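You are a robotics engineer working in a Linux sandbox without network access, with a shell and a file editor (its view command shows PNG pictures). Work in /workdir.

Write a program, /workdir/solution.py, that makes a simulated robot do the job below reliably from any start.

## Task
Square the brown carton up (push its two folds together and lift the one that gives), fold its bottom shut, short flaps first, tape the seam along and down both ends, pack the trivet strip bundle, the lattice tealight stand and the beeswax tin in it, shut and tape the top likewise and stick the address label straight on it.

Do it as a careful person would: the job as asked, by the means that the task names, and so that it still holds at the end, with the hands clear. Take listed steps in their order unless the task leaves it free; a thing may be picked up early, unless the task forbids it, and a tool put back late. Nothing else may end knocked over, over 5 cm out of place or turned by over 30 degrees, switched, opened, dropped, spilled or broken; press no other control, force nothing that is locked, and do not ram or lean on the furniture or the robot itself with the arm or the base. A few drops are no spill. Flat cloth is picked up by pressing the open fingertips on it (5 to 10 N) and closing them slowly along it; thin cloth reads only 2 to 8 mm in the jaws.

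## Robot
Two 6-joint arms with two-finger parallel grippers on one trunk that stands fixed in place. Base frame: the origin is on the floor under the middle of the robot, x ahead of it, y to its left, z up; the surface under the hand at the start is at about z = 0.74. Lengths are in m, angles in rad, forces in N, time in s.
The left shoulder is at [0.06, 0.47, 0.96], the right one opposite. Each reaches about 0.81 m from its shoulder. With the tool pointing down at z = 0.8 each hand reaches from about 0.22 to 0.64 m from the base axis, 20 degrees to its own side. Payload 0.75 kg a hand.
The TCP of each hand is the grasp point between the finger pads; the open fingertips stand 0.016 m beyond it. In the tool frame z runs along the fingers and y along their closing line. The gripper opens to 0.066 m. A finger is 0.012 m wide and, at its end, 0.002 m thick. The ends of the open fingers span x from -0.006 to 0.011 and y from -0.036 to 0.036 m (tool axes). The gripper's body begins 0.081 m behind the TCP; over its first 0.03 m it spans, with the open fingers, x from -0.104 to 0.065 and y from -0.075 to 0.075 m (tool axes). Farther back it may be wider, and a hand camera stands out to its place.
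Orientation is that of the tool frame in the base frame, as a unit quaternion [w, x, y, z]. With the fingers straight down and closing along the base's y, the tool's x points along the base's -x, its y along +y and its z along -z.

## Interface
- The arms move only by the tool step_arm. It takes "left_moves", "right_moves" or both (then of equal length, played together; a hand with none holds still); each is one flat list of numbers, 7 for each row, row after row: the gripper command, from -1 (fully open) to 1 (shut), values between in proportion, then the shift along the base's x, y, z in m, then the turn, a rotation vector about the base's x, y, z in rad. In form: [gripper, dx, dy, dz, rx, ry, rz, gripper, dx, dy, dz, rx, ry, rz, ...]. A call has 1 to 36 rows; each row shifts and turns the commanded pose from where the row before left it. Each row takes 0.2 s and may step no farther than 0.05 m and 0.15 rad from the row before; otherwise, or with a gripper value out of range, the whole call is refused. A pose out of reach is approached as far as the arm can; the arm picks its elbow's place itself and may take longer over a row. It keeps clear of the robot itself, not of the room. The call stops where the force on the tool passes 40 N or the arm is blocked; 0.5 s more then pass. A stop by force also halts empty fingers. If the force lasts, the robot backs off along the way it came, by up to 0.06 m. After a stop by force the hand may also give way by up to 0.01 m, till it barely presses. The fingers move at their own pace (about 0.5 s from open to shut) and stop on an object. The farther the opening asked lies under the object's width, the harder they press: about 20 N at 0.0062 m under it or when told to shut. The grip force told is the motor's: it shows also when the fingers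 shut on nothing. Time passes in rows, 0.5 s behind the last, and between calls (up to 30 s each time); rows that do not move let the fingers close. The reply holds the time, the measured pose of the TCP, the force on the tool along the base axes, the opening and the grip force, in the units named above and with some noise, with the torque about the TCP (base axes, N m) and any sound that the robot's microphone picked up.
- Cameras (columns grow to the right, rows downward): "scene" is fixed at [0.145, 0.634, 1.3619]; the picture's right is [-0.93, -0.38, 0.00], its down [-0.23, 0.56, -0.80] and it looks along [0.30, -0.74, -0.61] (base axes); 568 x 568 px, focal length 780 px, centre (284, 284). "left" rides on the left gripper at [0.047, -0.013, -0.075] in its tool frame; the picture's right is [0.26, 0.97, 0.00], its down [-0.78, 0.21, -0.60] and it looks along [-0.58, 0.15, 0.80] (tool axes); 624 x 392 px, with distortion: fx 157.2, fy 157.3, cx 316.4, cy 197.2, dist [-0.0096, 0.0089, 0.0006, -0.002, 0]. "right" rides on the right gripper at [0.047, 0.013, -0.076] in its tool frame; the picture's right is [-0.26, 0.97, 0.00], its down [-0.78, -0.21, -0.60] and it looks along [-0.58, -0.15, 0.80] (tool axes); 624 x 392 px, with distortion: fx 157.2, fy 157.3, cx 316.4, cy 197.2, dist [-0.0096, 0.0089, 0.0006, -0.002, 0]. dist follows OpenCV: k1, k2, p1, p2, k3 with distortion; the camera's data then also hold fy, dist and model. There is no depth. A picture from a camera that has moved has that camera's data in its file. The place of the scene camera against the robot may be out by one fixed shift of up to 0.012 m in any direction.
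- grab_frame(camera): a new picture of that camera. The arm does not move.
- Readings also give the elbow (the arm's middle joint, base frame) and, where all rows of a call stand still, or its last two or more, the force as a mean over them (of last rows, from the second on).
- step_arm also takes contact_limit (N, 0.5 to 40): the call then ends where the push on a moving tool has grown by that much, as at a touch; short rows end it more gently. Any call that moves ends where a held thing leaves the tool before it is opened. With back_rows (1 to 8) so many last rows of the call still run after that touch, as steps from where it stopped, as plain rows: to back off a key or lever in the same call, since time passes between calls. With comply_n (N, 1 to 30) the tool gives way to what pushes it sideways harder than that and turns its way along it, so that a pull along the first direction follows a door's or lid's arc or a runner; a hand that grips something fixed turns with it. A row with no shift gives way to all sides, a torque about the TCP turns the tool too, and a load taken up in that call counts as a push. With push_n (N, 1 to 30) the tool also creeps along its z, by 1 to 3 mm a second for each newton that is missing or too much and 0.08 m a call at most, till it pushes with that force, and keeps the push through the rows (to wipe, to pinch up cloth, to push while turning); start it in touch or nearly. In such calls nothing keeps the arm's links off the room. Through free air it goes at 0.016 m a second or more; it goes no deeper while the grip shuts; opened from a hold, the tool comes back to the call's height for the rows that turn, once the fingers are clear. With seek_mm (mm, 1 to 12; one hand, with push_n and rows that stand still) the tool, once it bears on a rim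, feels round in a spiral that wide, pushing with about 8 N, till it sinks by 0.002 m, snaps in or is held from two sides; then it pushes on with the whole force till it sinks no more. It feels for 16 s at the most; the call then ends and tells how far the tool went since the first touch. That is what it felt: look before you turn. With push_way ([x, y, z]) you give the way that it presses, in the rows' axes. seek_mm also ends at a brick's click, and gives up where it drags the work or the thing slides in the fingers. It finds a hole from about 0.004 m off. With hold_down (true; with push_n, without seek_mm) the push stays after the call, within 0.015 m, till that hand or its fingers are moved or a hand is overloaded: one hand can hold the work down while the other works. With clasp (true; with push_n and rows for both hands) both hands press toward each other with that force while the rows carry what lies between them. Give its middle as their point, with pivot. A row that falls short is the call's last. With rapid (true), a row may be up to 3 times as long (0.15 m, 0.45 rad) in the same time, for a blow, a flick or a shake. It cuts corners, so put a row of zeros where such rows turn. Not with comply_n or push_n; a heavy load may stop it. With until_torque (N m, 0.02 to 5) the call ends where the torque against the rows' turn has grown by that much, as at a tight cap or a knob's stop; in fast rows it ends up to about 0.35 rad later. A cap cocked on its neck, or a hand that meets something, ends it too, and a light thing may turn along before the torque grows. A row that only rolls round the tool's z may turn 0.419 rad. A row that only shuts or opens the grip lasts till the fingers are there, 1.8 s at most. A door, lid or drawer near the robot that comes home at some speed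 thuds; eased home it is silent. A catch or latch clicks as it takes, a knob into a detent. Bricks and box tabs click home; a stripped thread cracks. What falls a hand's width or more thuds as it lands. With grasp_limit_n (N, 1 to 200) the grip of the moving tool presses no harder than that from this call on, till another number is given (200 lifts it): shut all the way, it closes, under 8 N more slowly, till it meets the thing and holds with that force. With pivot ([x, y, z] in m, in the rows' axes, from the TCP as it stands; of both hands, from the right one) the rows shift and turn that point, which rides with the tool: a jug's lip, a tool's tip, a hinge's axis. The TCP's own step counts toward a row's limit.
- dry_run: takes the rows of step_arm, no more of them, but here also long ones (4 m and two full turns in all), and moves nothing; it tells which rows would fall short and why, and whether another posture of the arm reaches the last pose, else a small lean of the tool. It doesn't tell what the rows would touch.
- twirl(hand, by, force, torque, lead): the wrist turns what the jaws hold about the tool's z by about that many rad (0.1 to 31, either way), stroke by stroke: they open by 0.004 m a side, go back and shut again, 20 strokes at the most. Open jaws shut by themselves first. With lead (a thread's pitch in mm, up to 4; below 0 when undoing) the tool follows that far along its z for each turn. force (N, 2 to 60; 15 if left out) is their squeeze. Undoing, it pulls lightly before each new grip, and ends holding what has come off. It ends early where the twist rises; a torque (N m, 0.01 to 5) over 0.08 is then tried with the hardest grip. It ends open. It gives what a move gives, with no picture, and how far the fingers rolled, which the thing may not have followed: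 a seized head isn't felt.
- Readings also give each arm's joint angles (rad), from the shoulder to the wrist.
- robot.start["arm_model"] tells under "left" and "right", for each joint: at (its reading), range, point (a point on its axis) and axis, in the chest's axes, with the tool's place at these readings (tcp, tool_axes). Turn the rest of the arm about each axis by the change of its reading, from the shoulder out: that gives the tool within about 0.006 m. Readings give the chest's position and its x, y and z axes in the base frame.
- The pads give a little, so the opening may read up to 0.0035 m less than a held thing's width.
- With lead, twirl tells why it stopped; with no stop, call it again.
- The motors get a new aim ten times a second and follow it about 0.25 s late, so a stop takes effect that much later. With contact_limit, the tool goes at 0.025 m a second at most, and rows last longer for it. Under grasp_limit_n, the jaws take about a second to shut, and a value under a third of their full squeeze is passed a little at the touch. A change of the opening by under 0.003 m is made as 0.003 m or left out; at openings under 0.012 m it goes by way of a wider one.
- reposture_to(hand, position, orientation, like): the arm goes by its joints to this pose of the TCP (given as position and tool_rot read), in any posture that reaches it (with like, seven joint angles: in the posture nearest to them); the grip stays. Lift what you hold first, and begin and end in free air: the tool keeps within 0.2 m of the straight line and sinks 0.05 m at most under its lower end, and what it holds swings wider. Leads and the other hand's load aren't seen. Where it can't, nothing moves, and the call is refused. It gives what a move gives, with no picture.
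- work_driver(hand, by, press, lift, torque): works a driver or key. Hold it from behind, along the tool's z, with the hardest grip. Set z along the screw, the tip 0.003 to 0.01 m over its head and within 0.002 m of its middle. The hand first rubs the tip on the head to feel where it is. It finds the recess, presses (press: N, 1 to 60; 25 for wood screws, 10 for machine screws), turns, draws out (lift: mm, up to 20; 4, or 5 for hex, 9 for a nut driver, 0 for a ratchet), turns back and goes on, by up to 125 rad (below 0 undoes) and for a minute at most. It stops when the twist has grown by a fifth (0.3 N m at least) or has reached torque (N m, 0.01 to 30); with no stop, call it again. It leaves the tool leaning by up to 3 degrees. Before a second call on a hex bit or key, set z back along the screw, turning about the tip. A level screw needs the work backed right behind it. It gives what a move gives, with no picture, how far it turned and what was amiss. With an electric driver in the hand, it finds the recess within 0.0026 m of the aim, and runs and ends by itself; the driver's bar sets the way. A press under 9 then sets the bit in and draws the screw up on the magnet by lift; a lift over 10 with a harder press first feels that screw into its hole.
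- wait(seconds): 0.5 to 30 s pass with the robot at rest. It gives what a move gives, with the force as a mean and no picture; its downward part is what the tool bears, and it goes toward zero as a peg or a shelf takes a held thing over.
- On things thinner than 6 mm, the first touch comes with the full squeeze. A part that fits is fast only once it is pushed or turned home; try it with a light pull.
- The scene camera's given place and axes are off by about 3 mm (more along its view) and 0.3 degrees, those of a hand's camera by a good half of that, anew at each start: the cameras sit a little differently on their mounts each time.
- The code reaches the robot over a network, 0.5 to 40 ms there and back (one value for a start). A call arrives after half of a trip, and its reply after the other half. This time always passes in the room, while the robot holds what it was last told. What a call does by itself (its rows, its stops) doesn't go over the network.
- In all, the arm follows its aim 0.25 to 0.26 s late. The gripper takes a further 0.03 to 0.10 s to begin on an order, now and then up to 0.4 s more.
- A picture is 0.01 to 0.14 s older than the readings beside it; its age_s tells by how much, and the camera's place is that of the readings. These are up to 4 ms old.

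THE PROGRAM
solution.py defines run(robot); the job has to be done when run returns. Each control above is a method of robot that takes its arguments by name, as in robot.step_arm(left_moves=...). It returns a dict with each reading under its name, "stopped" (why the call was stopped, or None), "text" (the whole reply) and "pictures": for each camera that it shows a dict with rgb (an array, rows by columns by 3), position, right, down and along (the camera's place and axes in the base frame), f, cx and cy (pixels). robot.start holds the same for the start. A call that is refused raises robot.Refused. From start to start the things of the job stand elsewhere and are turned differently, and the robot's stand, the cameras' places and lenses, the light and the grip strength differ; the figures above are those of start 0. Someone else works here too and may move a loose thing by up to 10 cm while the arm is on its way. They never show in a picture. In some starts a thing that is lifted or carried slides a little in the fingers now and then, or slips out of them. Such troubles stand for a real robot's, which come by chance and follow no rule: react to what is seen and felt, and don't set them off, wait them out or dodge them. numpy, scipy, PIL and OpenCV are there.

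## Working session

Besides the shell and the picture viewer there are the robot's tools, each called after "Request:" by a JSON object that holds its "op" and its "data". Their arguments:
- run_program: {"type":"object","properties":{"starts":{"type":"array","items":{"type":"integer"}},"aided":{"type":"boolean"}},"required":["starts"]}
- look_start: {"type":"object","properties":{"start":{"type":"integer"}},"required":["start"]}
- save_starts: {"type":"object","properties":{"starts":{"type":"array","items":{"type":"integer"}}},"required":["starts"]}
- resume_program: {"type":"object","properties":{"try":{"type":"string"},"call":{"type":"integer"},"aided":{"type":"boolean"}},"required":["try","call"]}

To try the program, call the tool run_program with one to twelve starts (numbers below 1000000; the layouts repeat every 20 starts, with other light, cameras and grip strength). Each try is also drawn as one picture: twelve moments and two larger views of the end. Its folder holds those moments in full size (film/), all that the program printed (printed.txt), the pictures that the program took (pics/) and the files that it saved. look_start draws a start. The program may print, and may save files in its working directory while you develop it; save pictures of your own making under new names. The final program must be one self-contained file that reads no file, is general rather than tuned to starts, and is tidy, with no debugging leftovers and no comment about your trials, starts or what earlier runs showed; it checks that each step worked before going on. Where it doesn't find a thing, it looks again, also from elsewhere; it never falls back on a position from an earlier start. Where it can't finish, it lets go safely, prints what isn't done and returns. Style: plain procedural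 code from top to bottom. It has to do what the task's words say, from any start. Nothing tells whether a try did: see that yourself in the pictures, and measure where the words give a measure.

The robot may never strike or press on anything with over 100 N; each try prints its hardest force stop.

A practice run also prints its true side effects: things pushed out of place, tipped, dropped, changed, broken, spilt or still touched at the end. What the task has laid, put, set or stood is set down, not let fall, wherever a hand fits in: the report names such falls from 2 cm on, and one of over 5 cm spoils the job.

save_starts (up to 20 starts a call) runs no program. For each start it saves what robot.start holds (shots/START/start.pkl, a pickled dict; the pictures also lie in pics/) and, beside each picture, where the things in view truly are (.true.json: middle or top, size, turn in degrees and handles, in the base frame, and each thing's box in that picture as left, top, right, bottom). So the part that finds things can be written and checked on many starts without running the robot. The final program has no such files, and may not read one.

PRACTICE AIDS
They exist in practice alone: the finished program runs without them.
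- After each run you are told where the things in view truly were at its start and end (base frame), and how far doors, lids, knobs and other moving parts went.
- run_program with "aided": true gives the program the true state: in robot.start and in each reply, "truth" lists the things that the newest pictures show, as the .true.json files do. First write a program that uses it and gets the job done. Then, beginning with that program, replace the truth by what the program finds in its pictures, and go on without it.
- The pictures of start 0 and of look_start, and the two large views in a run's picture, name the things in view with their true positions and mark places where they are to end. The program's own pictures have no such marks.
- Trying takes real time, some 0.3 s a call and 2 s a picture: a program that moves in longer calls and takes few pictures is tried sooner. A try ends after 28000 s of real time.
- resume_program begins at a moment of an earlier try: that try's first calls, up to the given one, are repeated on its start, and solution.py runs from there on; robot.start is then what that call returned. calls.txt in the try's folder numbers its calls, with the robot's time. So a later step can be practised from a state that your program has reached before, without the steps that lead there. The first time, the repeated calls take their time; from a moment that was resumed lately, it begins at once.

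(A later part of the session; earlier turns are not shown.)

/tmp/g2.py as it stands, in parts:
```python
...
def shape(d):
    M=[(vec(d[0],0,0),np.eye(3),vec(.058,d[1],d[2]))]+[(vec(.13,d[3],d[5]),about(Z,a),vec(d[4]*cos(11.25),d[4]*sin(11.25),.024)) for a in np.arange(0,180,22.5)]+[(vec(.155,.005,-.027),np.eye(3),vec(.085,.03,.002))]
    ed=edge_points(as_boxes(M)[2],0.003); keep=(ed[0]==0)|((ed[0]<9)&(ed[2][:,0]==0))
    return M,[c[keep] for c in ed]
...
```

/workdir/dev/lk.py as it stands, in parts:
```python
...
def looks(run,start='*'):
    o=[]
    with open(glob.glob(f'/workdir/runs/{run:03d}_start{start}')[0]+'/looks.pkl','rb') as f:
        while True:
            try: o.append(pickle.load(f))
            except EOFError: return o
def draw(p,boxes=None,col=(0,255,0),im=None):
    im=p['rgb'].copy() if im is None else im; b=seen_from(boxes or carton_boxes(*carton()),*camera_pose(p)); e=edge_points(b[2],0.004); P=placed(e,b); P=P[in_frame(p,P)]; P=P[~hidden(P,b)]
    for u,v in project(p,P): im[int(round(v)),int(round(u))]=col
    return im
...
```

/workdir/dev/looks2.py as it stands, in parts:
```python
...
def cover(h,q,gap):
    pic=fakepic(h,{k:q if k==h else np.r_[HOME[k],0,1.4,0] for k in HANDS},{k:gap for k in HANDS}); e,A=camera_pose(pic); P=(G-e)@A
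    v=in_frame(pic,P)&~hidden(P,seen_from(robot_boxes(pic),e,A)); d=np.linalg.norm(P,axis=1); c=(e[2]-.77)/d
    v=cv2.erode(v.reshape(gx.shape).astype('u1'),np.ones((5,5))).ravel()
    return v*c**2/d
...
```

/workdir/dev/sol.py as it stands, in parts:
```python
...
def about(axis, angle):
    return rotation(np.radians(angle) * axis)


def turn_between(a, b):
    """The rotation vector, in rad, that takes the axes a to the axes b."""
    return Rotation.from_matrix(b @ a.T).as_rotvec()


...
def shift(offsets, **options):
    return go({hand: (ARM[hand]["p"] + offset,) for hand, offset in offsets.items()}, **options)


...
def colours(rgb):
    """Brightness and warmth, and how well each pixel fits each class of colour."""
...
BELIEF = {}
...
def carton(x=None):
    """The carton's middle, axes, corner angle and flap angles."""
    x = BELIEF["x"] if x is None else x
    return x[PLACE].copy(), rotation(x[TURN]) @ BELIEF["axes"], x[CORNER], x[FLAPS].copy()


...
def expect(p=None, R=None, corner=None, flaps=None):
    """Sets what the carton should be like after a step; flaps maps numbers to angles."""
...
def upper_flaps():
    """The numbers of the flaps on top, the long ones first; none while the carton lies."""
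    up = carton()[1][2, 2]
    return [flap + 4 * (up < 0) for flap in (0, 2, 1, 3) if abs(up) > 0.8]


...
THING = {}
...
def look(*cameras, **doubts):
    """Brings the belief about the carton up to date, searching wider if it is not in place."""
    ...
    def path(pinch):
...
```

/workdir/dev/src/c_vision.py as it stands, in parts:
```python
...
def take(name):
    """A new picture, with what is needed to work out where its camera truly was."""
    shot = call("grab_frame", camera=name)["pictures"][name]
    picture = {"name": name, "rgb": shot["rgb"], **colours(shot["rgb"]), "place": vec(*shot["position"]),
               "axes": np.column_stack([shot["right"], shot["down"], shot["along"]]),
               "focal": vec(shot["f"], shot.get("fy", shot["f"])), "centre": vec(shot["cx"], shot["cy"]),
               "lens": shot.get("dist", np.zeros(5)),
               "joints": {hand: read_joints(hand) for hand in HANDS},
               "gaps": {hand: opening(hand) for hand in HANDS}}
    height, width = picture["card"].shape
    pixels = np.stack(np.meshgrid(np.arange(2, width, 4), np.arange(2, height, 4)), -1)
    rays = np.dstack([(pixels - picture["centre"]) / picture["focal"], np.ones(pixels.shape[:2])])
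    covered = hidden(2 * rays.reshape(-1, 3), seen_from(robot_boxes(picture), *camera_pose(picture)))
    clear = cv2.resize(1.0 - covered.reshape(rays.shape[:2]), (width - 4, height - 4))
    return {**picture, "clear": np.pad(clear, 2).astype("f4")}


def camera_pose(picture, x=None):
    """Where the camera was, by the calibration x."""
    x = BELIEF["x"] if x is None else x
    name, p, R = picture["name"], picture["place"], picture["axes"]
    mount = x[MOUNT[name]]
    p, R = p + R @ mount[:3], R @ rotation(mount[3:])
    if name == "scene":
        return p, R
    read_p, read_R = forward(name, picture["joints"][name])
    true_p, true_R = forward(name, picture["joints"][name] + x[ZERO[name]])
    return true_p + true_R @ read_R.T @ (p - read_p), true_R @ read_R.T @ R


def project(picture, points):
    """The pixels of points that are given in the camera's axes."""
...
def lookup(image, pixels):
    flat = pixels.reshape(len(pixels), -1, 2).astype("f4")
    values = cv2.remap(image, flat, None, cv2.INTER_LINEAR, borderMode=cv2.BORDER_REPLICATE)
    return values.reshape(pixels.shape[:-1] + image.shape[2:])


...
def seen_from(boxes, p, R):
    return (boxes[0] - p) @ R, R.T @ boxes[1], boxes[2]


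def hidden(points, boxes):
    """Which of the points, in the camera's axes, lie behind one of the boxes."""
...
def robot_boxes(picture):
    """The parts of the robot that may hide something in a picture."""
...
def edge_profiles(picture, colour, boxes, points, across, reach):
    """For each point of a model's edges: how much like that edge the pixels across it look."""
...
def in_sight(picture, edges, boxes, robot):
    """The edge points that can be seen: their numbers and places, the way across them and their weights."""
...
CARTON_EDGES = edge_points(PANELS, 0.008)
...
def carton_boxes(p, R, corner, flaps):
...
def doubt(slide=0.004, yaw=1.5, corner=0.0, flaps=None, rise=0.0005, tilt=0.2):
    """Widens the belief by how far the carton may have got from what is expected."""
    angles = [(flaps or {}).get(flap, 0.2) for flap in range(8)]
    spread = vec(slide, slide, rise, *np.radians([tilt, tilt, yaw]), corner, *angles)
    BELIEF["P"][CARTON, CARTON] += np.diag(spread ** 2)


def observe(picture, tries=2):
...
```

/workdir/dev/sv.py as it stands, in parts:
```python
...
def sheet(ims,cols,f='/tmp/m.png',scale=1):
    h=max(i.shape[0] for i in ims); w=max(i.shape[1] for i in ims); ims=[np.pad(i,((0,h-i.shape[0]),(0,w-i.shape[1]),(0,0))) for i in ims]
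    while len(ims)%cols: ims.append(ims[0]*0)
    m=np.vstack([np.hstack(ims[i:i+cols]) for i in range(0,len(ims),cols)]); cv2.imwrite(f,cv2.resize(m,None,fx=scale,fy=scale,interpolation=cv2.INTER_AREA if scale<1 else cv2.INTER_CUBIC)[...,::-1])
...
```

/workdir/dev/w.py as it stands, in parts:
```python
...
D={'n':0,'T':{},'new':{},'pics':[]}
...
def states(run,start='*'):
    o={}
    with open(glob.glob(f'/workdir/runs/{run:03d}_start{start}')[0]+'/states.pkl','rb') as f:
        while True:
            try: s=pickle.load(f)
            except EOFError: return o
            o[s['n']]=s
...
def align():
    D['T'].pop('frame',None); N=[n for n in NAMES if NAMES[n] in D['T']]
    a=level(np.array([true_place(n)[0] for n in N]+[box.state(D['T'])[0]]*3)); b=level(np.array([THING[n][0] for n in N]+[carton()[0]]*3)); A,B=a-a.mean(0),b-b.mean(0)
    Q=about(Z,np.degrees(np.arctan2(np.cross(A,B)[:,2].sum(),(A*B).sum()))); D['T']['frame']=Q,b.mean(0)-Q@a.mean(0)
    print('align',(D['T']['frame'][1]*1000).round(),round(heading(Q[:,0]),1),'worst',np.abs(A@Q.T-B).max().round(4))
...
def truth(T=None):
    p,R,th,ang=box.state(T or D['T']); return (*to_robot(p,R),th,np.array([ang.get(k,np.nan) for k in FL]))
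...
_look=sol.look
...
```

```bash
cd /workdir; dev/s; for s in 46 47 50 53; do echo == $s; grep -v '^[ .]*$' runs/085_start$s/printed.txt | tail -12 | cut -c1-170; done
```

```text
085_start41 19 marks; last: carry:trivet -> True call 405 t 778.9
    roll_over n=93 (0.320 -0.171 0.862) yaw -91 c 91 f 0 1 1 1 -0 -2 0 -2 | err -6 -1 0 a 1.1 c 0
    approach n=100 (0.320 -0.171 0.861) yaw -91 c 91 f 2 -0 1 -0 1 -0 -1 -1 | err -6 -2 -0 a 0.6 c 0
    approach n=134 (0.314 -0.171 0.861) yaw -179 c 90 f 2 -0 -0 0 -1 86 1 85 | err -6 -2 -0 a 0.5 c 0
    hold_flaps n=185 (0.314 -0.171 0.861) yaw 95 c 89 f 1 0 0 -0 90 90 90 90 | err -6 -1 -0 a 0.4 c -0
    MARK search_for:gun call 257 t 516.9
    hold_flaps n=271 (0.318 -0.172 0.861) yaw -86 c 89 f 1 -0 1 -0 90 89 90 90 | err -6 -2 -1 a 0.6 c 0
    hold_flaps n=276 (0.320 -0.173 0.861) yaw -85 c 89 f 1 -0 1 0 90 90 90 90 | err -6 -1 -0 a 0.4 c 0
    roll_over n=316 (0.322 -0.175 0.862) yaw -84 c 89 f 1 0 1 0 90 90 90 90 | err -6 -2 0 a 0.7 c 0
    roll_over n=331 (0.341 -0.175 0.813) yaw -91 c 88 f 1 0 0 0 90 90 90 90 | err -7 -4 -0 a 0.4 c -0
    roll_over n=349 (0.322 -0.177 0.793) yaw -93 c 88 f 0 -2 1 -2 88 90 90 90 | err -7 -3 1 a 2.2 c -1
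    ABORT RuntimeError('the carton is not to be seen where it should be') [('run', 1978), ('fill', 1965), ('pack', 1805), ('<genexpr>', 1805), ('pack_one', 1800), ('g', 108), ('carry', 1079), ('dpp', 116), ('pick_and_put', 1107), ('dl
085_start42 19 marks; last: carry:trivet -> True call 393 t 771.4
    drag n=30 (0.358 -0.180 0.745) yaw -93 c 2 f 0 0 -0 0 0 0 0 -0 | err -8 2 -1 a 0.1 c 0
    approach n=110 (0.318 -0.169 0.861) yaw -92 c 88 f 1 1 -0 -1 0 84 1 85 | err -6 2 -1 a 0.3 c -0
    hold_flaps n=166 (0.314 -0.171 0.860) yaw 92 c 89 f 1 -0 -0 -0 53 87 52 87 | err -6 -0 -2 a 0.5 c -0
    roll_over n=303 (0.327 -0.173 0.812) yaw -89 c 89 f 1 0 0 0 89 90 88 90 | err -6 2 -1 a 0.5 c 0
    roll_over n=321 (0.306 -0.166 0.793) yaw -95 c 84 f 1 0 1 -1 89 90 89 90 | err -16 9 1 a 4.7 c -5
    approach n=328 (0.328 -0.173 0.794) yaw -95 c 85 f 1 2 1 -0 89 90 89 90 | err 6 2 2 a 4.7 c -5
    ABORT RuntimeError('the carton is not to be seen where it should be') [('run', 1978), ('fill', 1965), ('pack', 1805), ('<genexpr>', 1805), ('pack_one', 1799), ('g', 108), ('carry', 1079), ('dpp', 116), ('pick_and_put', 1107), ('dl
085_start46 3 marks; last: make_room call 75 t 147.6
    drag n=77 (0.421 -0.254 0.745) yaw -69 c 2 f 0 0 0 0 0 0 0 -0 | err 14 4 -1 a 0.2 c 0
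    drag n=83 (0.339 -0.195 0.746) yaw -72 c 2 f 0 0 0 0 0 0 0 -0 | err 13 1 -1 a 0.1 c 0
    drag n=89 (0.333 -0.190 0.745) yaw -72 c 2 f -0 0 -0 0 0 0 0 -0 | err 11 1 -2 a 0.3 c 0
    drag n=95 (0.322 -0.190 0.744) yaw -81 c 2 f 0 0 -0 0 0 0 0 -0 | err 11 1 -2 a 0.7 c 0
    drag n=101 (0.323 -0.189 0.744) yaw -81 c 2 f 0 0 -1 0 0 0 0 -0 | err 11 2 -2 a 1.0 c 0
    drag n=107 (0.323 -0.189 0.744) yaw -81 c 2 f 0 0 -1 0 0 0 0 -0 | err 11 2 -3 a 1.0 c 0
    ABORT RuntimeError('the flat carton would not slide into place') [('run', 1978), ('square_up', 1934), ('g', 108), ('drag', 1293)]
085_start47 2 marks; last: search_for:stand call 75 t 165.0
     put right 0.052 from [ 0.6 -0.032 0.781] to [0.48 0.008 0.781] LOST
    MARK search_for:stand call 75 t 165.0
    ABORT RuntimeError('the right hand cannot reach [ 0.56 -0.09 0.85]') [('run', 1978), ('square_up', 1933), ('g', 108), ('make_room', 1165), ('<genexpr>', 1165), ('bring', 1145), ('g', 108), ('carry', 1079), ('dpp', 116), ('pick_and
085_start50 4 marks; last: drag call 75 t 164.2
    ABORT RuntimeError('the left hand cannot reach [ 0.31 -0.19 0.87]') [('run', 1978), ('square_up', 1935), ('g', 108), ('open_folds', 1333), ('play', 295)]
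085_start53 1 marks; last: make_room call 28 t 56.3
    ABORT RuntimeError('the flat carton would not slide into place') [('run', 1978), ('square_up', 1934), ('g', 108), ('drag', 1293)]
== 46
   put left 0.05 from [0.348 0.011 0.762] to [0.422 0.041 0.762] ok
MARK carry:tin -> True call 52 t 113.6
   put right 0.052 from [ 0.525 -0.021  0.78 ] to [0.522 0.004 0.78 ] ok
MARK carry:stand -> True call 75 t 147.6
MARK make_room call 75 t 147.6
drag n=77 (0.421 -0.254 0.745) yaw -69 c 2 f 0 0 0 0 0 0 0 -0 | err 14 4 -1 a 0.2 c 0
drag n=83 (0.339 -0.195 0.746) yaw -72 c 2 f 0 0 0 0 0 0 0 -0 | err 13 1 -1 a 0.1 c 0
drag n=89 (0.333 -0.190 0.745) yaw -72 c 2 f -0 0 -0 0 0 0 0 -0 | err 11 1 -2 a 0.3 c 0
drag n=95 (0.322 -0.190 0.744) yaw -81 c 2 f 0 0 -0 0 0 0 0 -0 | err 11 1 -2 a 0.7 c 0
drag n=101 (0.323 -0.189 0.744) yaw -81 c 2 f 0 0 -1 0 0 0 0 -0 | err 11 2 -2 a 1.0 c 0
drag n=107 (0.323 -0.189 0.744) yaw -81 c 2 f 0 0 -1 0 0 0 0 -0 | err 11 2 -3 a 1.0 c 0
ABORT RuntimeError('the flat carton would not slide into place') [('run', 1978), ('square_up', 1934), ('g', 108), ('drag', 1293)]
== 47
   put left 0.042 from [ 0.396 -0.015  0.763] to [0.302 0.186 0.763] ok
MARK carry:trivet -> True call 54 t 118.7
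   put right 0.052 from [ 0.6   -0.032  0.781] to [0.48  0.008 0.781] LOST
MARK search_for:stand call 75 t 165.0
ABORT RuntimeError('the right hand cannot reach [ 0.56 -0.09  0.85]') [('run', 1978), ('square_up', 1933), ('g', 108), ('make_room', 1165), ('<genexpr>', 1165), ('bring',
== 50
MARK drag call 75 t 164.2
open_folds n=79 (0.331 -0.127 0.745) yaw 88 c 2 f -0 0 -0 -0 0 0 0 0 | err 1 3 -2 a 0.6 c 0
   fold 2 [('left', np.float64(9.6), np.float64(1.3)), ('right', np.float64(0.6), np.float64(-0.9))]
   fold 10 [('left', np.float64(9.6), np.float64(0.9)), ('right', np.float64(0.6), np.float64(-0.7))]
   fold 14 [('left', np.float64(29.6), np.float64(-22.4)), ('right', np.float64(3.4), np.float64(15.1))]
   arc 12 [('left', array([-10., -14.,   7.])), ('right', array([-6.,  9.,  2.]))]
   arc 20 [('left', array([-8., -9.,  4.])), ('right', array([-6.,  9.,  2.]))]
   arc 35 [('left', array([-6., -5.,  1.])), ('right', array([-6.,  7.,  1.]))]
   arc 50 [('left', array([-4., -3.,  0.])), ('right', array([-5.,  6.,  1.]))]
   arc 65 [('left', array([-2., -2., -1.])), ('right', array([-3.,  4.,  1.]))]
   arc 80 [('left', array([-2.,  0., -3.])), ('right', array([-4.,  4.,  1.]))]
ABORT RuntimeError('the left hand cannot reach [ 0.31 -0.19  0.87]') [('run', 1978), ('square_up', 1935), ('g', 108), ('open_folds', 1333), ('play', 295)]
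== 53
MARK make_room call 28 t 56.3
drag n=30 (0.417 -0.192 0.745) yaw -82 c 2 f 0 0 -0 0 0 0 0 -0 | err 0 -0 -1 a 0.3 c 0
drag n=36 (0.330 -0.247 0.746) yaw -93 c 2 f 0 0 -0 0 0 0 0 -0 | err 0 -1 -1 a 0.3 c 0
drag n=42 (0.326 -0.247 0.746) yaw -94 c 2 f 0 0 -0 0 0 0 0 -0 | err 0 -1 -1 a 0.5 c 0
drag n=48 (0.324 -0.248 0.746) yaw -94 c 2 f 0 0 -1 0 0 0 1 -0 | err 0 -0 -0 a 0.6 c 0
drag n=54 (0.324 -0.248 0.746) yaw -94 c 2 f 0 0 -1 0 0 0 1 -0 | err 0 -1 0 a 0.8 c 0
drag n=60 (0.324 -0.248 0.746) yaw -94 c 2 f 0 0 -1 0 0 0 1 -0 | err 0 -1 -0 a 0.8 c 0
ABORT RuntimeError('the flat carton would not slide into place') [('run', 1978), ('square_up', 1934), ('g', 108), ('drag', 1293)]
```

```bash
cd /workdir; cat dev/lk.py; grep -v '^[ .]*$' runs/085_start41/printed.txt | grep -n -E 'align|search_for|put|felt|held|fold|tape \[' | cut -c1-150;  grep -v '^[ .]*$' runs/085_start42/printed.txt | grep -E 'align|search_for|put|felt|held|fold|tape \[|roll_over n' | cut -c1-150; grep align runs/085_start4[67]/printed.txt runs/085_start5*/printed.txt
```

```text
"""python3 dev/lk.py run [start] idx...: the pictures of looks with the belief after them drawn in"""
import sys; sys.path.insert(0,'/workdir/dev')
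from sv import *
def looks(run,start='*'):
    o=[]
    with open(glob.glob(f'/workdir/runs/{run:03d}_start{start}')[0]+'/looks.pkl','rb') as f:
        while True:
            try: o.append(pickle.load(f))
            except EOFError: return o
def draw(p,boxes=None,col=(0,255,0),im=None):
    im=p['rgb'].copy() if im is None else im; b=seen_from(boxes or carton_boxes(*carton()),*camera_pose(p)); e=edge_points(b[2],0.004); P=placed(e,b); P=P[in_frame(p,P)]; P=P[~hidden(P,b)]
    for u,v in project(p,P): im[int(round(v)),int(round(u))]=col
    return im
if __name__=='__main__':
    run=sys.argv[1].split('_'); Ls=looks(int(run[0]),*run[1:]); S=states(int(run[0]),*run[1:]); ims=[]
    for i in map(int,sys.argv[2:]):
        L=Ls[i]; BELIEF.update(S[L['n']]['BELIEF']); ims+=[draw(p) for p in L['pics']]
    sheet(ims,2,scale=1.2 if len(ims)<5 else 1)
6:open_folds n=45 (0.318 -0.226 0.745) yaw -91 c 2 f 0 0 1 0 0 0 -0 0 | err -3 -1 -2 a 0.6 c 0
7:   fold 2 [('left', np.float64(0.2), np.float64(-0.6)), ('right', np.float64(6.2), np.float64(1.7))]
8:   fold 10 [('left', np.float64(0.1), np.float64(0.3)), ('right', np.float64(6.5), np.float64(1.7))]
9:   fold 14 [('left', np.float64(0.3), np.float64(1.4)), ('right', np.float64(18.5), np.float64(1.3))]
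16:open_folds n=70 (0.320 -0.144 0.812) yaw -91 c 87 f 0 1 1 1 0 -2 0 -1 | err -4 -1 -1 a 1.0 c -0
17:MARK open_folds call 70 t 136.9
19:   felt {'left': np.float64(-7.703002846413433e-05), 'right': np.float64(-0.0009237927735914432)}
20:   held [('left', array([-1.,  3., -2.])), ('right', array([-2.,  2., -2.]))]
64:   tape [0.81 0.73 0.74 0.73 0.65 0.69 0.56 0.55 0.59]
72:MARK search_for:gun call 257 t 516.9
88:   tape [0.76 0.76 0.73 0.74 0.67 0.75 0.62 0.59 0.56]
91:   felt {'left': np.float64(-0.0019066175924024155), 'right': np.float64(0.0017995023385166727)}
92:   held [('left', array([ 4.,  2., -1.])), ('right', array([-2.,  1.,  2.]))]
96:   felt {'left': np.float64(-0.0023176604992181807), 'right': np.float64(0.0028137505161237013)}
97:   held [('left', array([ 5., -3., -1.])), ('right', array([-0.,  0.,  2.]))]
119:   put left 0.042 from [0.405 0.161 0.763] to [0.3   0.087 0.763] ok
121:pick_and_put n=417 (0.324 -0.174 0.793) yaw -92 c 89 f -62 -1 -61 1 89 93 91 92 | err -5 -2 1 a 0.5 c 0
122:ABORT RuntimeError('the carton is not to be seen where it should be') [('run', 1978), ('fill', 1965), ('pack', 1805), ('<genexpr>', 1805), ('pack_
open_folds n=39 (0.329 -0.207 0.745) yaw -91 c 2 f 0 0 -0 0 0 0 0 -0 | err -0 1 -2 a 0.4 c 0
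   fold 2 [('left', np.float64(0.1), np.float64(0.4)), ('right', np.float64(6.7), np.float64(1.4))]
   fold 10 [('left', np.float64(0.2), np.float64(1.0)), ('right', np.float64(6.7), np.float64(1.5))]
   fold 14 [('left', np.float64(0.7), np.float64(2.1)), ('right', np.float64(19.0), np.float64(1.0))]
open_folds n=64 (0.331 -0.123 0.814) yaw -91 c 87 f 0 1 -0 0 0 -1 1 -0 | err -1 0 0 a 0.6 c -0
MARK open_folds call 64 t 128.8
roll_over n=72 (0.328 -0.121 0.813) yaw -91 c 87 f 0 1 0 1 0 -0 2 0 | err -5 2 -1 a 0.7 c 0
   felt {'left': np.float64(-5.722326171638849e-05), 'right': np.float64(-0.0004113396285469386)}
   held [('left', array([ 1.,  1., -3.])), ('right', array([-2.,  1., -1.]))]
roll_over n=85 (0.318 -0.168 0.862) yaw -90 c 90 f 0 1 0 1 0 -2 0 -1 | err -5 2 1 a 1.0 c -1
   tape [0.65 0.62 0.62 0.6  0.53 0.51 0.66 0.59 0.62]
   tape [0.65 0.68 0.59 0.59 0.56 0.53 0.66 0.5  0.59]
roll_over n=290 (0.322 -0.170 0.862) yaw -86 c 89 f 1 0 -0 0 90 90 90 90 | err -4 3 0 a 1.2 c -0
   felt {'left': np.float64(-0.0022213804285001635), 'right': np.float64(0.0030081088374159185)}
   held [('left', array([ 3., -0., -3.])), ('right', array([ 0.,  1., -1.]))]
roll_over n=303 (0.327 -0.173 0.812) yaw -89 c 89 f 1 0 0 0 89 90 88 90 | err -6 2 -1 a 0.5 c 0
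roll_over n=308 (0.330 -0.174 0.813) yaw -90 c 89 f 1 0 1 -0 89 90 89 90 | err -3 2 -1 a 0.2 c -0
   felt {'left': np.float64(-0.0006761106757259836), 'right': np.float64(0.0012463490862614883)}
   held [('left', array([ 0., -2., -2.])), ('right', array([-1.,  1.,  1.]))]
roll_over n=321 (0.306 -0.166 0.793) yaw -95 c 84 f 1 0 1 -1 89 90 89 90 | err -16 9 1 a 4.7 c -5
   put left 0.042 from [0.485 0.193 0.763] to [0.402 0.038 0.763] ok
pick_and_put n=382 (0.327 -0.172 0.793) yaw -93 c 86 f -59 2 -52 -0 89 89 89 92 | err -2 4 0 a 0.5 c -3
   put right 0.042 from [0.398 0.037 0.764] to [ 0.349 -0.153  0.779] ok
pick_and_put n=407 (0.327 -0.172 0.793) yaw -93 c 86 f -59 2 -52 -0 89 89 89 92 | err -2 4 0 a 0.5 c -3
ABORT RuntimeError('the carton is not to be seen where it should be') [('run', 1978), ('fill', 1965), ('pack', 1805), ('<genexpr>', 1805), ('pack_one'
```

```bash
cd /workdir; python3 - <<'E'
import sys; sys.path.insert(0,'/workdir/dev')
from lk import *
ims=[]
for st,ns in (('41',(417,)),('42',(407,321))):
    Ls=looks(85,st); S=states(85,st)
    for L in Ls:
        if L['n'] in ns: BELIEF.update(S[L['n']]['BELIEF']); ims+=[draw(p) for p in L['pics']]
sheet(ims,2,scale=1.1)
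for st in ('41','42','46','47','50','53'):
    S=states(85,st); s=S[28]; print(st,s['T'].get('frame') and (s['T']['frame'][1]*1000).round(), s['BELIEF']['x'][:12].round(3))
E
grep -n "^MARK\|^align" runs/085_start46/printed.txt | head -3; head -5 runs/085_start46/printed.txt
```

```text
41 None [-0.024 -0.004  0.011  0.045 -0.013 -0.008 -0.017  0.005 -0.005  0.044  0.047 -0.038]
42 None [ 0.011 -0.001 -0.001 -0.029  0.028  0.072 -0.017  0.003  0.008  0.05   0.001  0.021]
46 None [0. 0. 0. 0. 0. 0. 0. 0. 0. 0. 0. 0.]
47 None [0. 0. 0. 0. 0. 0. 0. 0. 0. 0. 0. 0.]
50 None [0. 0. 0. 0. 0. 0. 0. 0. 0. 0. 0. 0.]
53 None [ 0.005 -0.007 -0.002 -0.029 -0.011 -0.04   0.008  0.008 -0.005 -0.029 -0.005 -0.051]
2:MARK carry:tin -> True call 52 t 113.6
4:MARK carry:stand -> True call 75 t 147.6
5:MARK make_room call 75 t 147.6
   put left 0.05 from [0.348 0.011 0.762] to [0.422 0.041 0.762] ok
MARK carry:tin -> True call 52 t 113.6
   put right 0.052 from [ 0.525 -0.021  0.78 ] to [0.522 0.004 0.78 ] ok
MARK carry:stand -> True call 75 t 147.6
MARK make_room call 75 t 147.6
```

View /tmp/m.png

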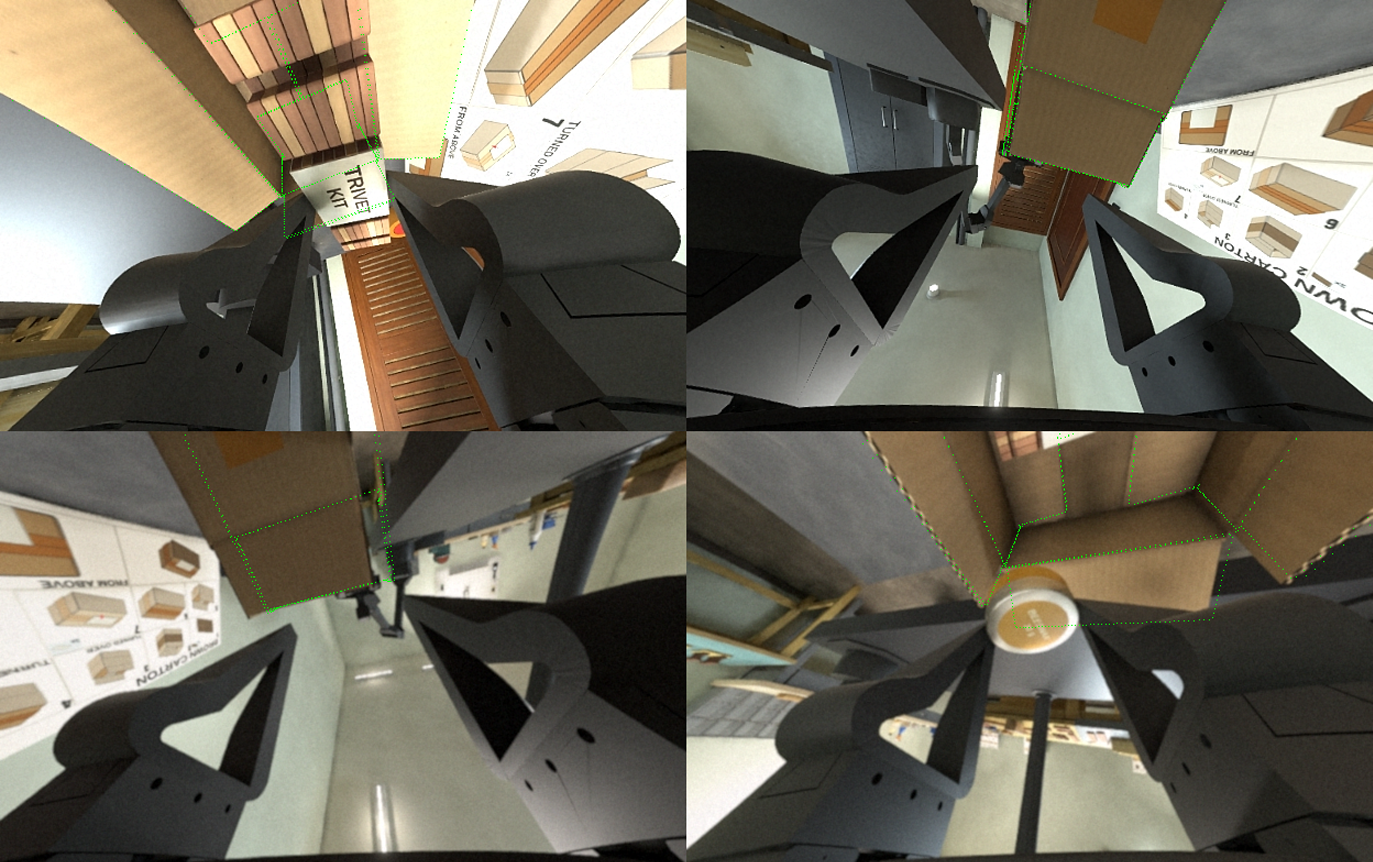

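```bash
cd /workdir; python3 - <<'E'
import sys; sys.path.insert(0,'/workdir/dev')
from w import *
for st,nm,key,rng in (('41','red tape gun','gun',(165,262)),('47','lattice tealight stand','stand',(50,80))):
    S=states(85,st); last=None
    for n in sorted(S):
        if rng[0]<=n<=rng[1]:
            t=S[n]['T'].get(nm); r=S[n]['reading']; cur=(t and (t['centre'],t['yaw'],t['tilt']),S[n]['THING'][key][0].round(3).tolist(),S[n]['THING'][key][1])
            if (cur!=last and (st=='47' or not S[n]['GUN'])) or st=='47' and 56<n<68: print(st,n,cur,r['right_position'],r['right_finger_gap'],r['right_grip_force'])
            last=cur
E
```

```text
41 165 (([0.4, -0.575, 0.769], 2.0, 0), [0.302, -0.596, 0.0], np.int64(2)) [0.2313, -0.297, 0.9893] 0.0657 0.0
41 170 (([0.4, -0.575, 0.769], 2.0, 0), [0.303, -0.598, 0.0], np.float64(2.0)) [0.2945, -0.6018, 0.808] 0.0498 0.0
41 233 (([0.41, -0.582, 0.769], 2.0, 0), [0.303, -0.598, 0.0], np.float64(2.0)) [0.4516, -0.2553, 1.0116] 0.0657 0.1
41 257 (([0.41, -0.582, 0.769], 2.0, 0), [0.311, -0.605, 0.0], np.int64(2)) [0.4938, -0.3825, 1.1362] 0.0657 0.1
41 260 (([0.41, -0.582, 0.769], 2.0, 0), [0.313, -0.605, 0.0], np.float64(2.0)) [0.3052, -0.606, 0.8094] 0.0498 0.0
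47 50 (([0.612, -0.034, 0.76], -63.0, 0), [0.607, -0.031, 0.0], np.int64(36)) [0.3958, -0.481, 1.0539] 0.066 0.1
47 57 (([0.612, -0.034, 0.76], -63.0, 0), [0.607, -0.031, 0.0], np.int64(36)) [0.6192, -0.0479, 0.8501] 0.066 0.1
47 58 (([0.607, -0.04, 0.76], -63.0, 0), [0.607, -0.031, 0.0], np.int64(36)) [0.6192, -0.0479, 0.8501] 0.066 0.1
47 59 (([0.607, -0.04, 0.76], -63.0, 0), [0.598, -0.033, 0.0], np.float64(27.0)) [0.6116, -0.0546, 0.8385] 0.066 0.1
47 60 (([0.607, -0.04, 0.76], -63.0, 0), [0.598, -0.033, 0.0], np.float64(27.0)) [0.616, -0.0459, 0.8591] 0.066 0.2
47 61 (([0.607, -0.04, 0.76], -63.0, 0), [0.598, -0.033, 0.0], np.float64(27.0)) [0.6142, -0.0467, 0.8566] 0.066 0.1
47 62 (([0.607, -0.04, 0.76], -63.0, 0), [0.598, -0.033, 0.0], np.float64(27.0)) [0.6178, -0.0463, 0.7952] 0.066 0.0
47 63 (([0.607, -0.04, 0.76], -63.0, 0), [0.598, -0.033, 0.0], np.float64(27.0)) [0.6181, -0.0452, 0.7921] 0.0421 0.0
47 64 (([0.607, -0.04, 0.76], -63.0, 0), [0.598, -0.033, 0.0], np.float64(27.0)) [0.6155, -0.0475, 0.7884] 0.0619 0.1
47 65 (([0.607, -0.04, 0.76], -63.0, 0), [0.598, -0.033, 0.0], np.float64(27.0)) [0.6091, -0.041, 0.9672] 0.0619 0.1
47 66 (([0.607, -0.04, 0.76], -63.0, 0), [0.598, -0.033, 0.0], np.float64(27.0)) [0.4617, -0.5396, 1.0849] 0.0619 0.0
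47 67 (([0.607, -0.04, 0.76], -63.0, 0), [0.598, -0.033, 0.0], np.float64(27.0)) [0.3651, -0.1083, 0.9999] 0.066 0.1
47 68 (([0.565, -0.09, 0.76], -61.0, 0), [0.598, -0.033, 0.0], np.float64(27.0)) [0.3651, -0.1083, 0.9999] 0.066 0.1
47 75 (([0.565, -0.09, 0.76], -61.0, 0), [0.557, -0.088, 0.0], np.int64(0)) [0.3903, -0.5198, 1.0529] 0.066 0.1
47 79 (([0.565, -0.09, 0.76], -61.0, 0), [0.558, -0.088, 0.0], np.float64(30.0)) [0.5666, -0.0951, 0.8498] 0.066 0.2
```

```bash
cd /workdir
cat >> dev/w.py <<'E'
sol.STEPS=tuple((a,getattr(sol,b.__name__)) for a,b in sol.STEPS)
E
cat > dev/reg.py <<'E'
"""regression of look() over all stored looks"""
import sys; sys.path.insert(0,'/workdir/dev')
from lk import *
import w
from multiprocessing import Pool
def frame_of(run,st):
    S=states(run,st); s=next(S[n] for n in sorted(S) if len(S[n]['THING'])>=6)
    if 'frame' in s['T']: return s['T']['frame']
    D['T']=dict(s['T']); THING.update(s['THING']); BELIEF.update(s['BELIEF']); p=sys.stdout; sys.stdout=open('/dev/null','w'); align(); sys.stdout=p; return D['T']['frame']
def cases(first=67):
    for d in sorted(glob.glob('/workdir/runs/*_start*/looks.pkl')):
        run,st=os.path.basename(os.path.dirname(d)).split('_start')
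        if int(run)>=first: yield int(run),st
def replay(L,fr,shift=None):
    BELIEF.update({k:v.copy() for k,v in L['B'].items()}); D['T']={'frame':L['frame'] or fr}
    if shift is not None: expect(carton()[0]+shift[0],about(Z,shift[1])@carton()[1])
    pics={}
    for p in L['pics']:
        if p['name'] not in pics:
            q={**p,**colours(p['rgb'])}; h,wd=q['card'].shape
            q['clear']=sol.unhidden(q) if hasattr(sol,'unhidden') else np.ones((h,wd),'f4'); pics[p['name']]=q
    def tk(c):
        if c not in pics: raise RuntimeError('no '+c)
        return pics[c]
    sol.take=tk
    w._look(*[n for n in pics if n!='scene' or len(pics)==1],**L['kw'])
def error(L):
    p,R,c,f=carton(); q,Q,th,g=truth(L['T']); return np.r_[(p-q)*1000,np.degrees(np.linalg.norm(turn_between(R,Q))),c-th],np.nanmax(np.r_[0,np.abs(f-g)[upper_flaps()]])
def one(case):
    cv2.setNumThreads(1); o=[]; fr=frame_of(*case)
    for L in looks(*case):
        try: replay(L,fr)
        except RuntimeError as e: o.append((case,L['n'],L['tag'],None,0)); continue
        try: o.append((case,L['n'],L['tag'],*error(L)))
        except Exception: pass
    return o
if __name__=='__main__':
    t=time.time()
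    with Pool(os.cpu_count()) as P: R=sum(P.map(one,list(cases(int(sys.argv[1]) if sys.argv[1:] else 67)),1),[])
    E=np.array([r[3] for r in R if r[3] is not None]); print(len(R),'looks; rms',np.sqrt((E**2).mean(0)).round(2),'%.0fs'%(time.time()-t))
    for r in R:
        if r[3] is None or np.abs(r[3][:3]).max()>5 or r[3][3]>2.5 or abs(r[3][4])>2.5 or r[4]>6: print(*r[:3],'FAIL' if r[3] is None else r[3].round(1),round(r[4]))
E
nproc; OMP_NUM_THREADS=1 OPENBLAS_NUM_THREADS=1 python3 dev/reg.py 2>&1 | tail -40
```

```text
2
147 looks; rms [1.88 1.68 0.85 0.74 0.72] 57s
(76, '35') 236 approach [-2.   0.6  0.5  0.5  0. ] 58
(76, '35') 246 turn_carton [-0.5  1.8  0.5  0.4  0.1] 38
(76, '35') 250 approach [-1.2  1.6  0.7  0.1  0.1] 35
(76, '35') 260 turn_carton [-0.7  1.   0.3  0.4 -0. ] 36
(76, '35') 276 hold_flaps [-1.6  1.2 -0.   0.5  0.4] 31
(76, '35') 331 roll_over FAIL 0
(77, '35') 366 roll_over [-6.1  5.5  0.2  0.9 -1.8] 1
(85, '41') 417 pick_and_put FAIL 0
(85, '42') 321 roll_over [-10.5   9.2   0.9   3.8  -4.5] 1
(85, '42') 328 approach [10.2  1.9  1.6  4.8 -4.7] 2
(85, '42') 352 splay [ 2.5  0.9 -0.3  0.6 -3.4] 4
(85, '42') 382 pick_and_put [ 1.7  3.7  0.5  0.5 -3. ] 2
(85, '42') 407 pick_and_put FAIL 0
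```

```bash
cd /workdir; python3 - <<'E'
import re
p='dev/src/c_vision.py'; s=open(p).read()
old=s[s.index('    height, width = picture["card"].shape'):s.index('def camera_pose')]
new='''    return {**picture, "clear": unhidden(picture)}


def unhidden(picture):
    """Which pixels of a picture the robot does not cover."""
    height, width = picture["card"].shape
    pixels = np.stack(np.meshgrid(np.arange(2, width, 4), np.arange(2, height, 4)), -1)
    rays = np.dstack([(pixels - picture["centre"]) / picture["focal"], np.ones(pixels.shape[:2])])
    covered = hidden(2 * rays.reshape(-1, 3), seen_from(robot_boxes(picture), *camera_pose(picture)))
    clear = cv2.resize(1.0 - covered.reshape(rays.shape[:2]), (width - 4, height - 4))
    return np.pad(clear, 2).astype("f4")


'''
s=s.replace(old,new)
s=s.replace('''    angles = [(flaps or {}).get(flap, 0.2) for flap in range(8)]
    spread = vec(slide, slide, rise, *np.radians([tilt, tilt, yaw]), corner, *angles)
''','''    angles = [(flaps or {}).get(flap, 0.2) for flap in range(8)]
    if carton()[3][4] > 80:
        corner, angles[4:] = 0, [0.1] * 4
    spread = vec(slide, slide, rise, *np.radians([tilt, tilt, yaw]), corner, *angles)
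''')
open(p,'w').write(s)
E
dev/build; cat > /tmp/r1.py <<'E'
import sys; sys.path.insert(0,'/workdir/dev')
from reg import *
def one(case):
    cv2.setNumThreads(1); o=[]; fr=frame_of(*case); S=states(*case)
    for L in looks(*case):
        BELIEF.update(S[L['n']]['BELIEF']); r=[]
        for p in L['pics']:
            q={**p,**colours(p['rgb'])}; eye=camera_pose(q); boxes=seen_from(carton_boxes(*carton()),*eye)
            ch,pts,ac,wt=in_sight(q,CARTON_EDGES,boxes,seen_from(robot_boxes(q),*eye))
            if len(ch)<10: r.append((p['name'][0],0)); continue
            pr,sl,ol=edge_profiles(q,q['card'],boxes,pts,ac,4); sup=(pr*np.exp(-np.arange(-4,5)**2/3.4)).max(1)
            cov=lookup(cv2.dilate(q['card'],np.ones((5,5))),project(q,pts))
            r.append((p['name'][0],int(wt@ol),round(float(((sup>.1)*wt)@ol/(wt@ol+3)),2),round(float(cov@wt/wt.sum()),2)))
        o.append((case,L['n'],L['tag'],r))
    return o
with Pool(2) as P: R=sum(P.map(one,list(cases()),1),[])
for r in R:
    if any(len(x)<3 or x[1]<25 or x[2]<0.68 or x[3]<0.93 for x in r[3]): print(*r)
E
OMP_NUM_THREADS=1 OPENBLAS_NUM_THREADS=1 python3 /tmp/r1.py | tr -d "',"
```

```text
(68 35) 160 run [(l 205 0.7 0.92) (r 162 0.81 0.98)]
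(70 35) 160 approach [(l 140 0.8 0.92) (r 170 0.94 0.99)]
(76 35) 246 turn_carton [(l 132 0.66 0.93) (r 147 0.74 0.94)]
(76 35) 331 roll_over [(l 81 0.25 0.96) (r 82 0.33 0.64)]
(77 35) 331 roll_over [(l 64 0.63 1.0) (r 69 0.75 0.99)]
(77 35) 366 roll_over [(l 111 0.71 1.0) (r 87 0.34 0.79)]
(78 35) 373 approach [(l 96 0.56 0.98) (r 106 0.68 0.97)]
(78 35) 414 pick_and_put [(r 86 0.53 0.81)]
(79 35) 373 approach [(l 100 0.53 0.98) (r 109 0.7 1.0)]
(79 35) 438 pick_and_put [(r 100 0.59 0.8)]
(79 35) 509 pick_and_put [(r 75 0.55 0.99)]
(79 35) 570 pick_and_put [(r 98 0.62 0.97)]
(79 35) 592 unsplay [(l 83 0.79 0.97) (r 100 0.63 0.98)]
(84 35) 648 body_ [(r 165 0.69 0.69)]
(85 41) 78 roll_over [(l 157 0.86 1.0) (r 135 0.34 0.74)]
(85 41) 316 roll_over [(l 64 0.63 1.0) (r 61 0.81 0.98)]
(85 41) 331 roll_over [(l 119 0.86 0.99) (r 119 0.39 0.72)]
(85 41) 349 roll_over [(l 160 0.9 1.0) (r 85 0.6 0.94)]
(85 41) 356 approach [(l 111 0.82 1.0) (r 101 0.66 0.99)]
(85 41) 417 pick_and_put [(r 101 0.26 0.81)]
(85 42) 100 approach [(l 200 0.71 0.98) (r 191 0.66 0.96)]
(85 42) 290 roll_over [(l 66 0.67 1.0) (r 64 0.81 0.85)]
(85 42) 321 roll_over [(l 135 0.52 1.0) (r 90 0.35 0.8)]
(85 42) 328 approach [(l 129 0.67 1.0) (r 126 0.26 0.91)]
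(85 42) 382 pick_and_put [(r 112 0.58 0.8)]
(85 42) 407 pick_and_put [(r 70 0.12 0.91)]
```

```bash
cd /workdir; python3 - <<'E'
import sys; sys.path.insert(0,'/workdir/dev')
from lk import *
ims=[]
for run,st,ns in ((85,'41',(78,331)),(77,'35',(366,))):
    Ls=looks(run,st); S=states(run,st)
    for L in Ls:
        if L['n'] in ns: BELIEF.update(S[L['n']]['BELIEF']); ims+=[draw(p)[:260] for p in L['pics']]
sheet(ims,2,scale=1.1)
E
```

```text
(no output)
```

View /tmp/m.png

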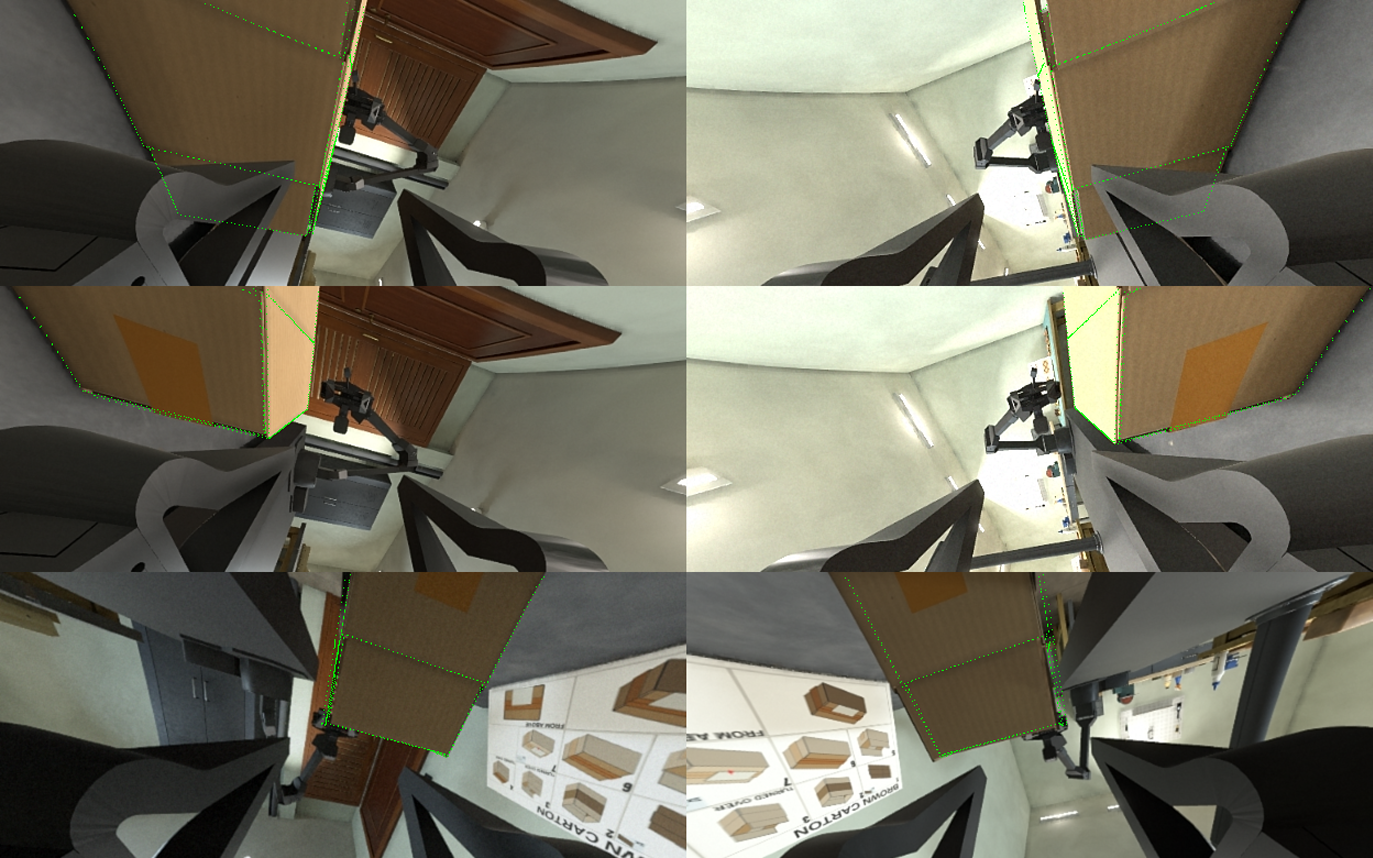

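```bash
cd /workdir; python3 - <<'E'
import sys; sys.path.insert(0,'/workdir/dev')
from lk import *
L=[L for L in looks(85,'41') if L['n']==331][0]; im=L['pics'][1]['rgb']
for y,x in ((40,360),(80,365),(100,375),(60,250),(200,200),(150,320),(60,450)): print((y,x),im[y,x])
L=[L for L in looks(85,'41') if L['n']==417][0]; im=L['pics'][0]['rgb']; c=colours(im)
for y,x in ((30,60),(100,150),(60,390),(100,500),(150,60),(180,310)): print((y,x),im[y,x],c['card'][y,x])
E
```

```text
(40, 360) [255 255 202]
(80, 365) [255 255 203]
(100, 375) [253 252 202]
(60, 250) [207 215 187]
(200, 200) [193 195 169]
(150, 320) [148 147 142]
(60, 450) [138 110  76]
(30, 60) [232 194 138] 1.0
(100, 150) [207 171 122] 1.0
(60, 390) [254 255 205] 0.0
(100, 500) [251 250 250] 0.0
(150, 60) [166 175 181] 0.0
(180, 310) [111 106  84] 0.04286344
```

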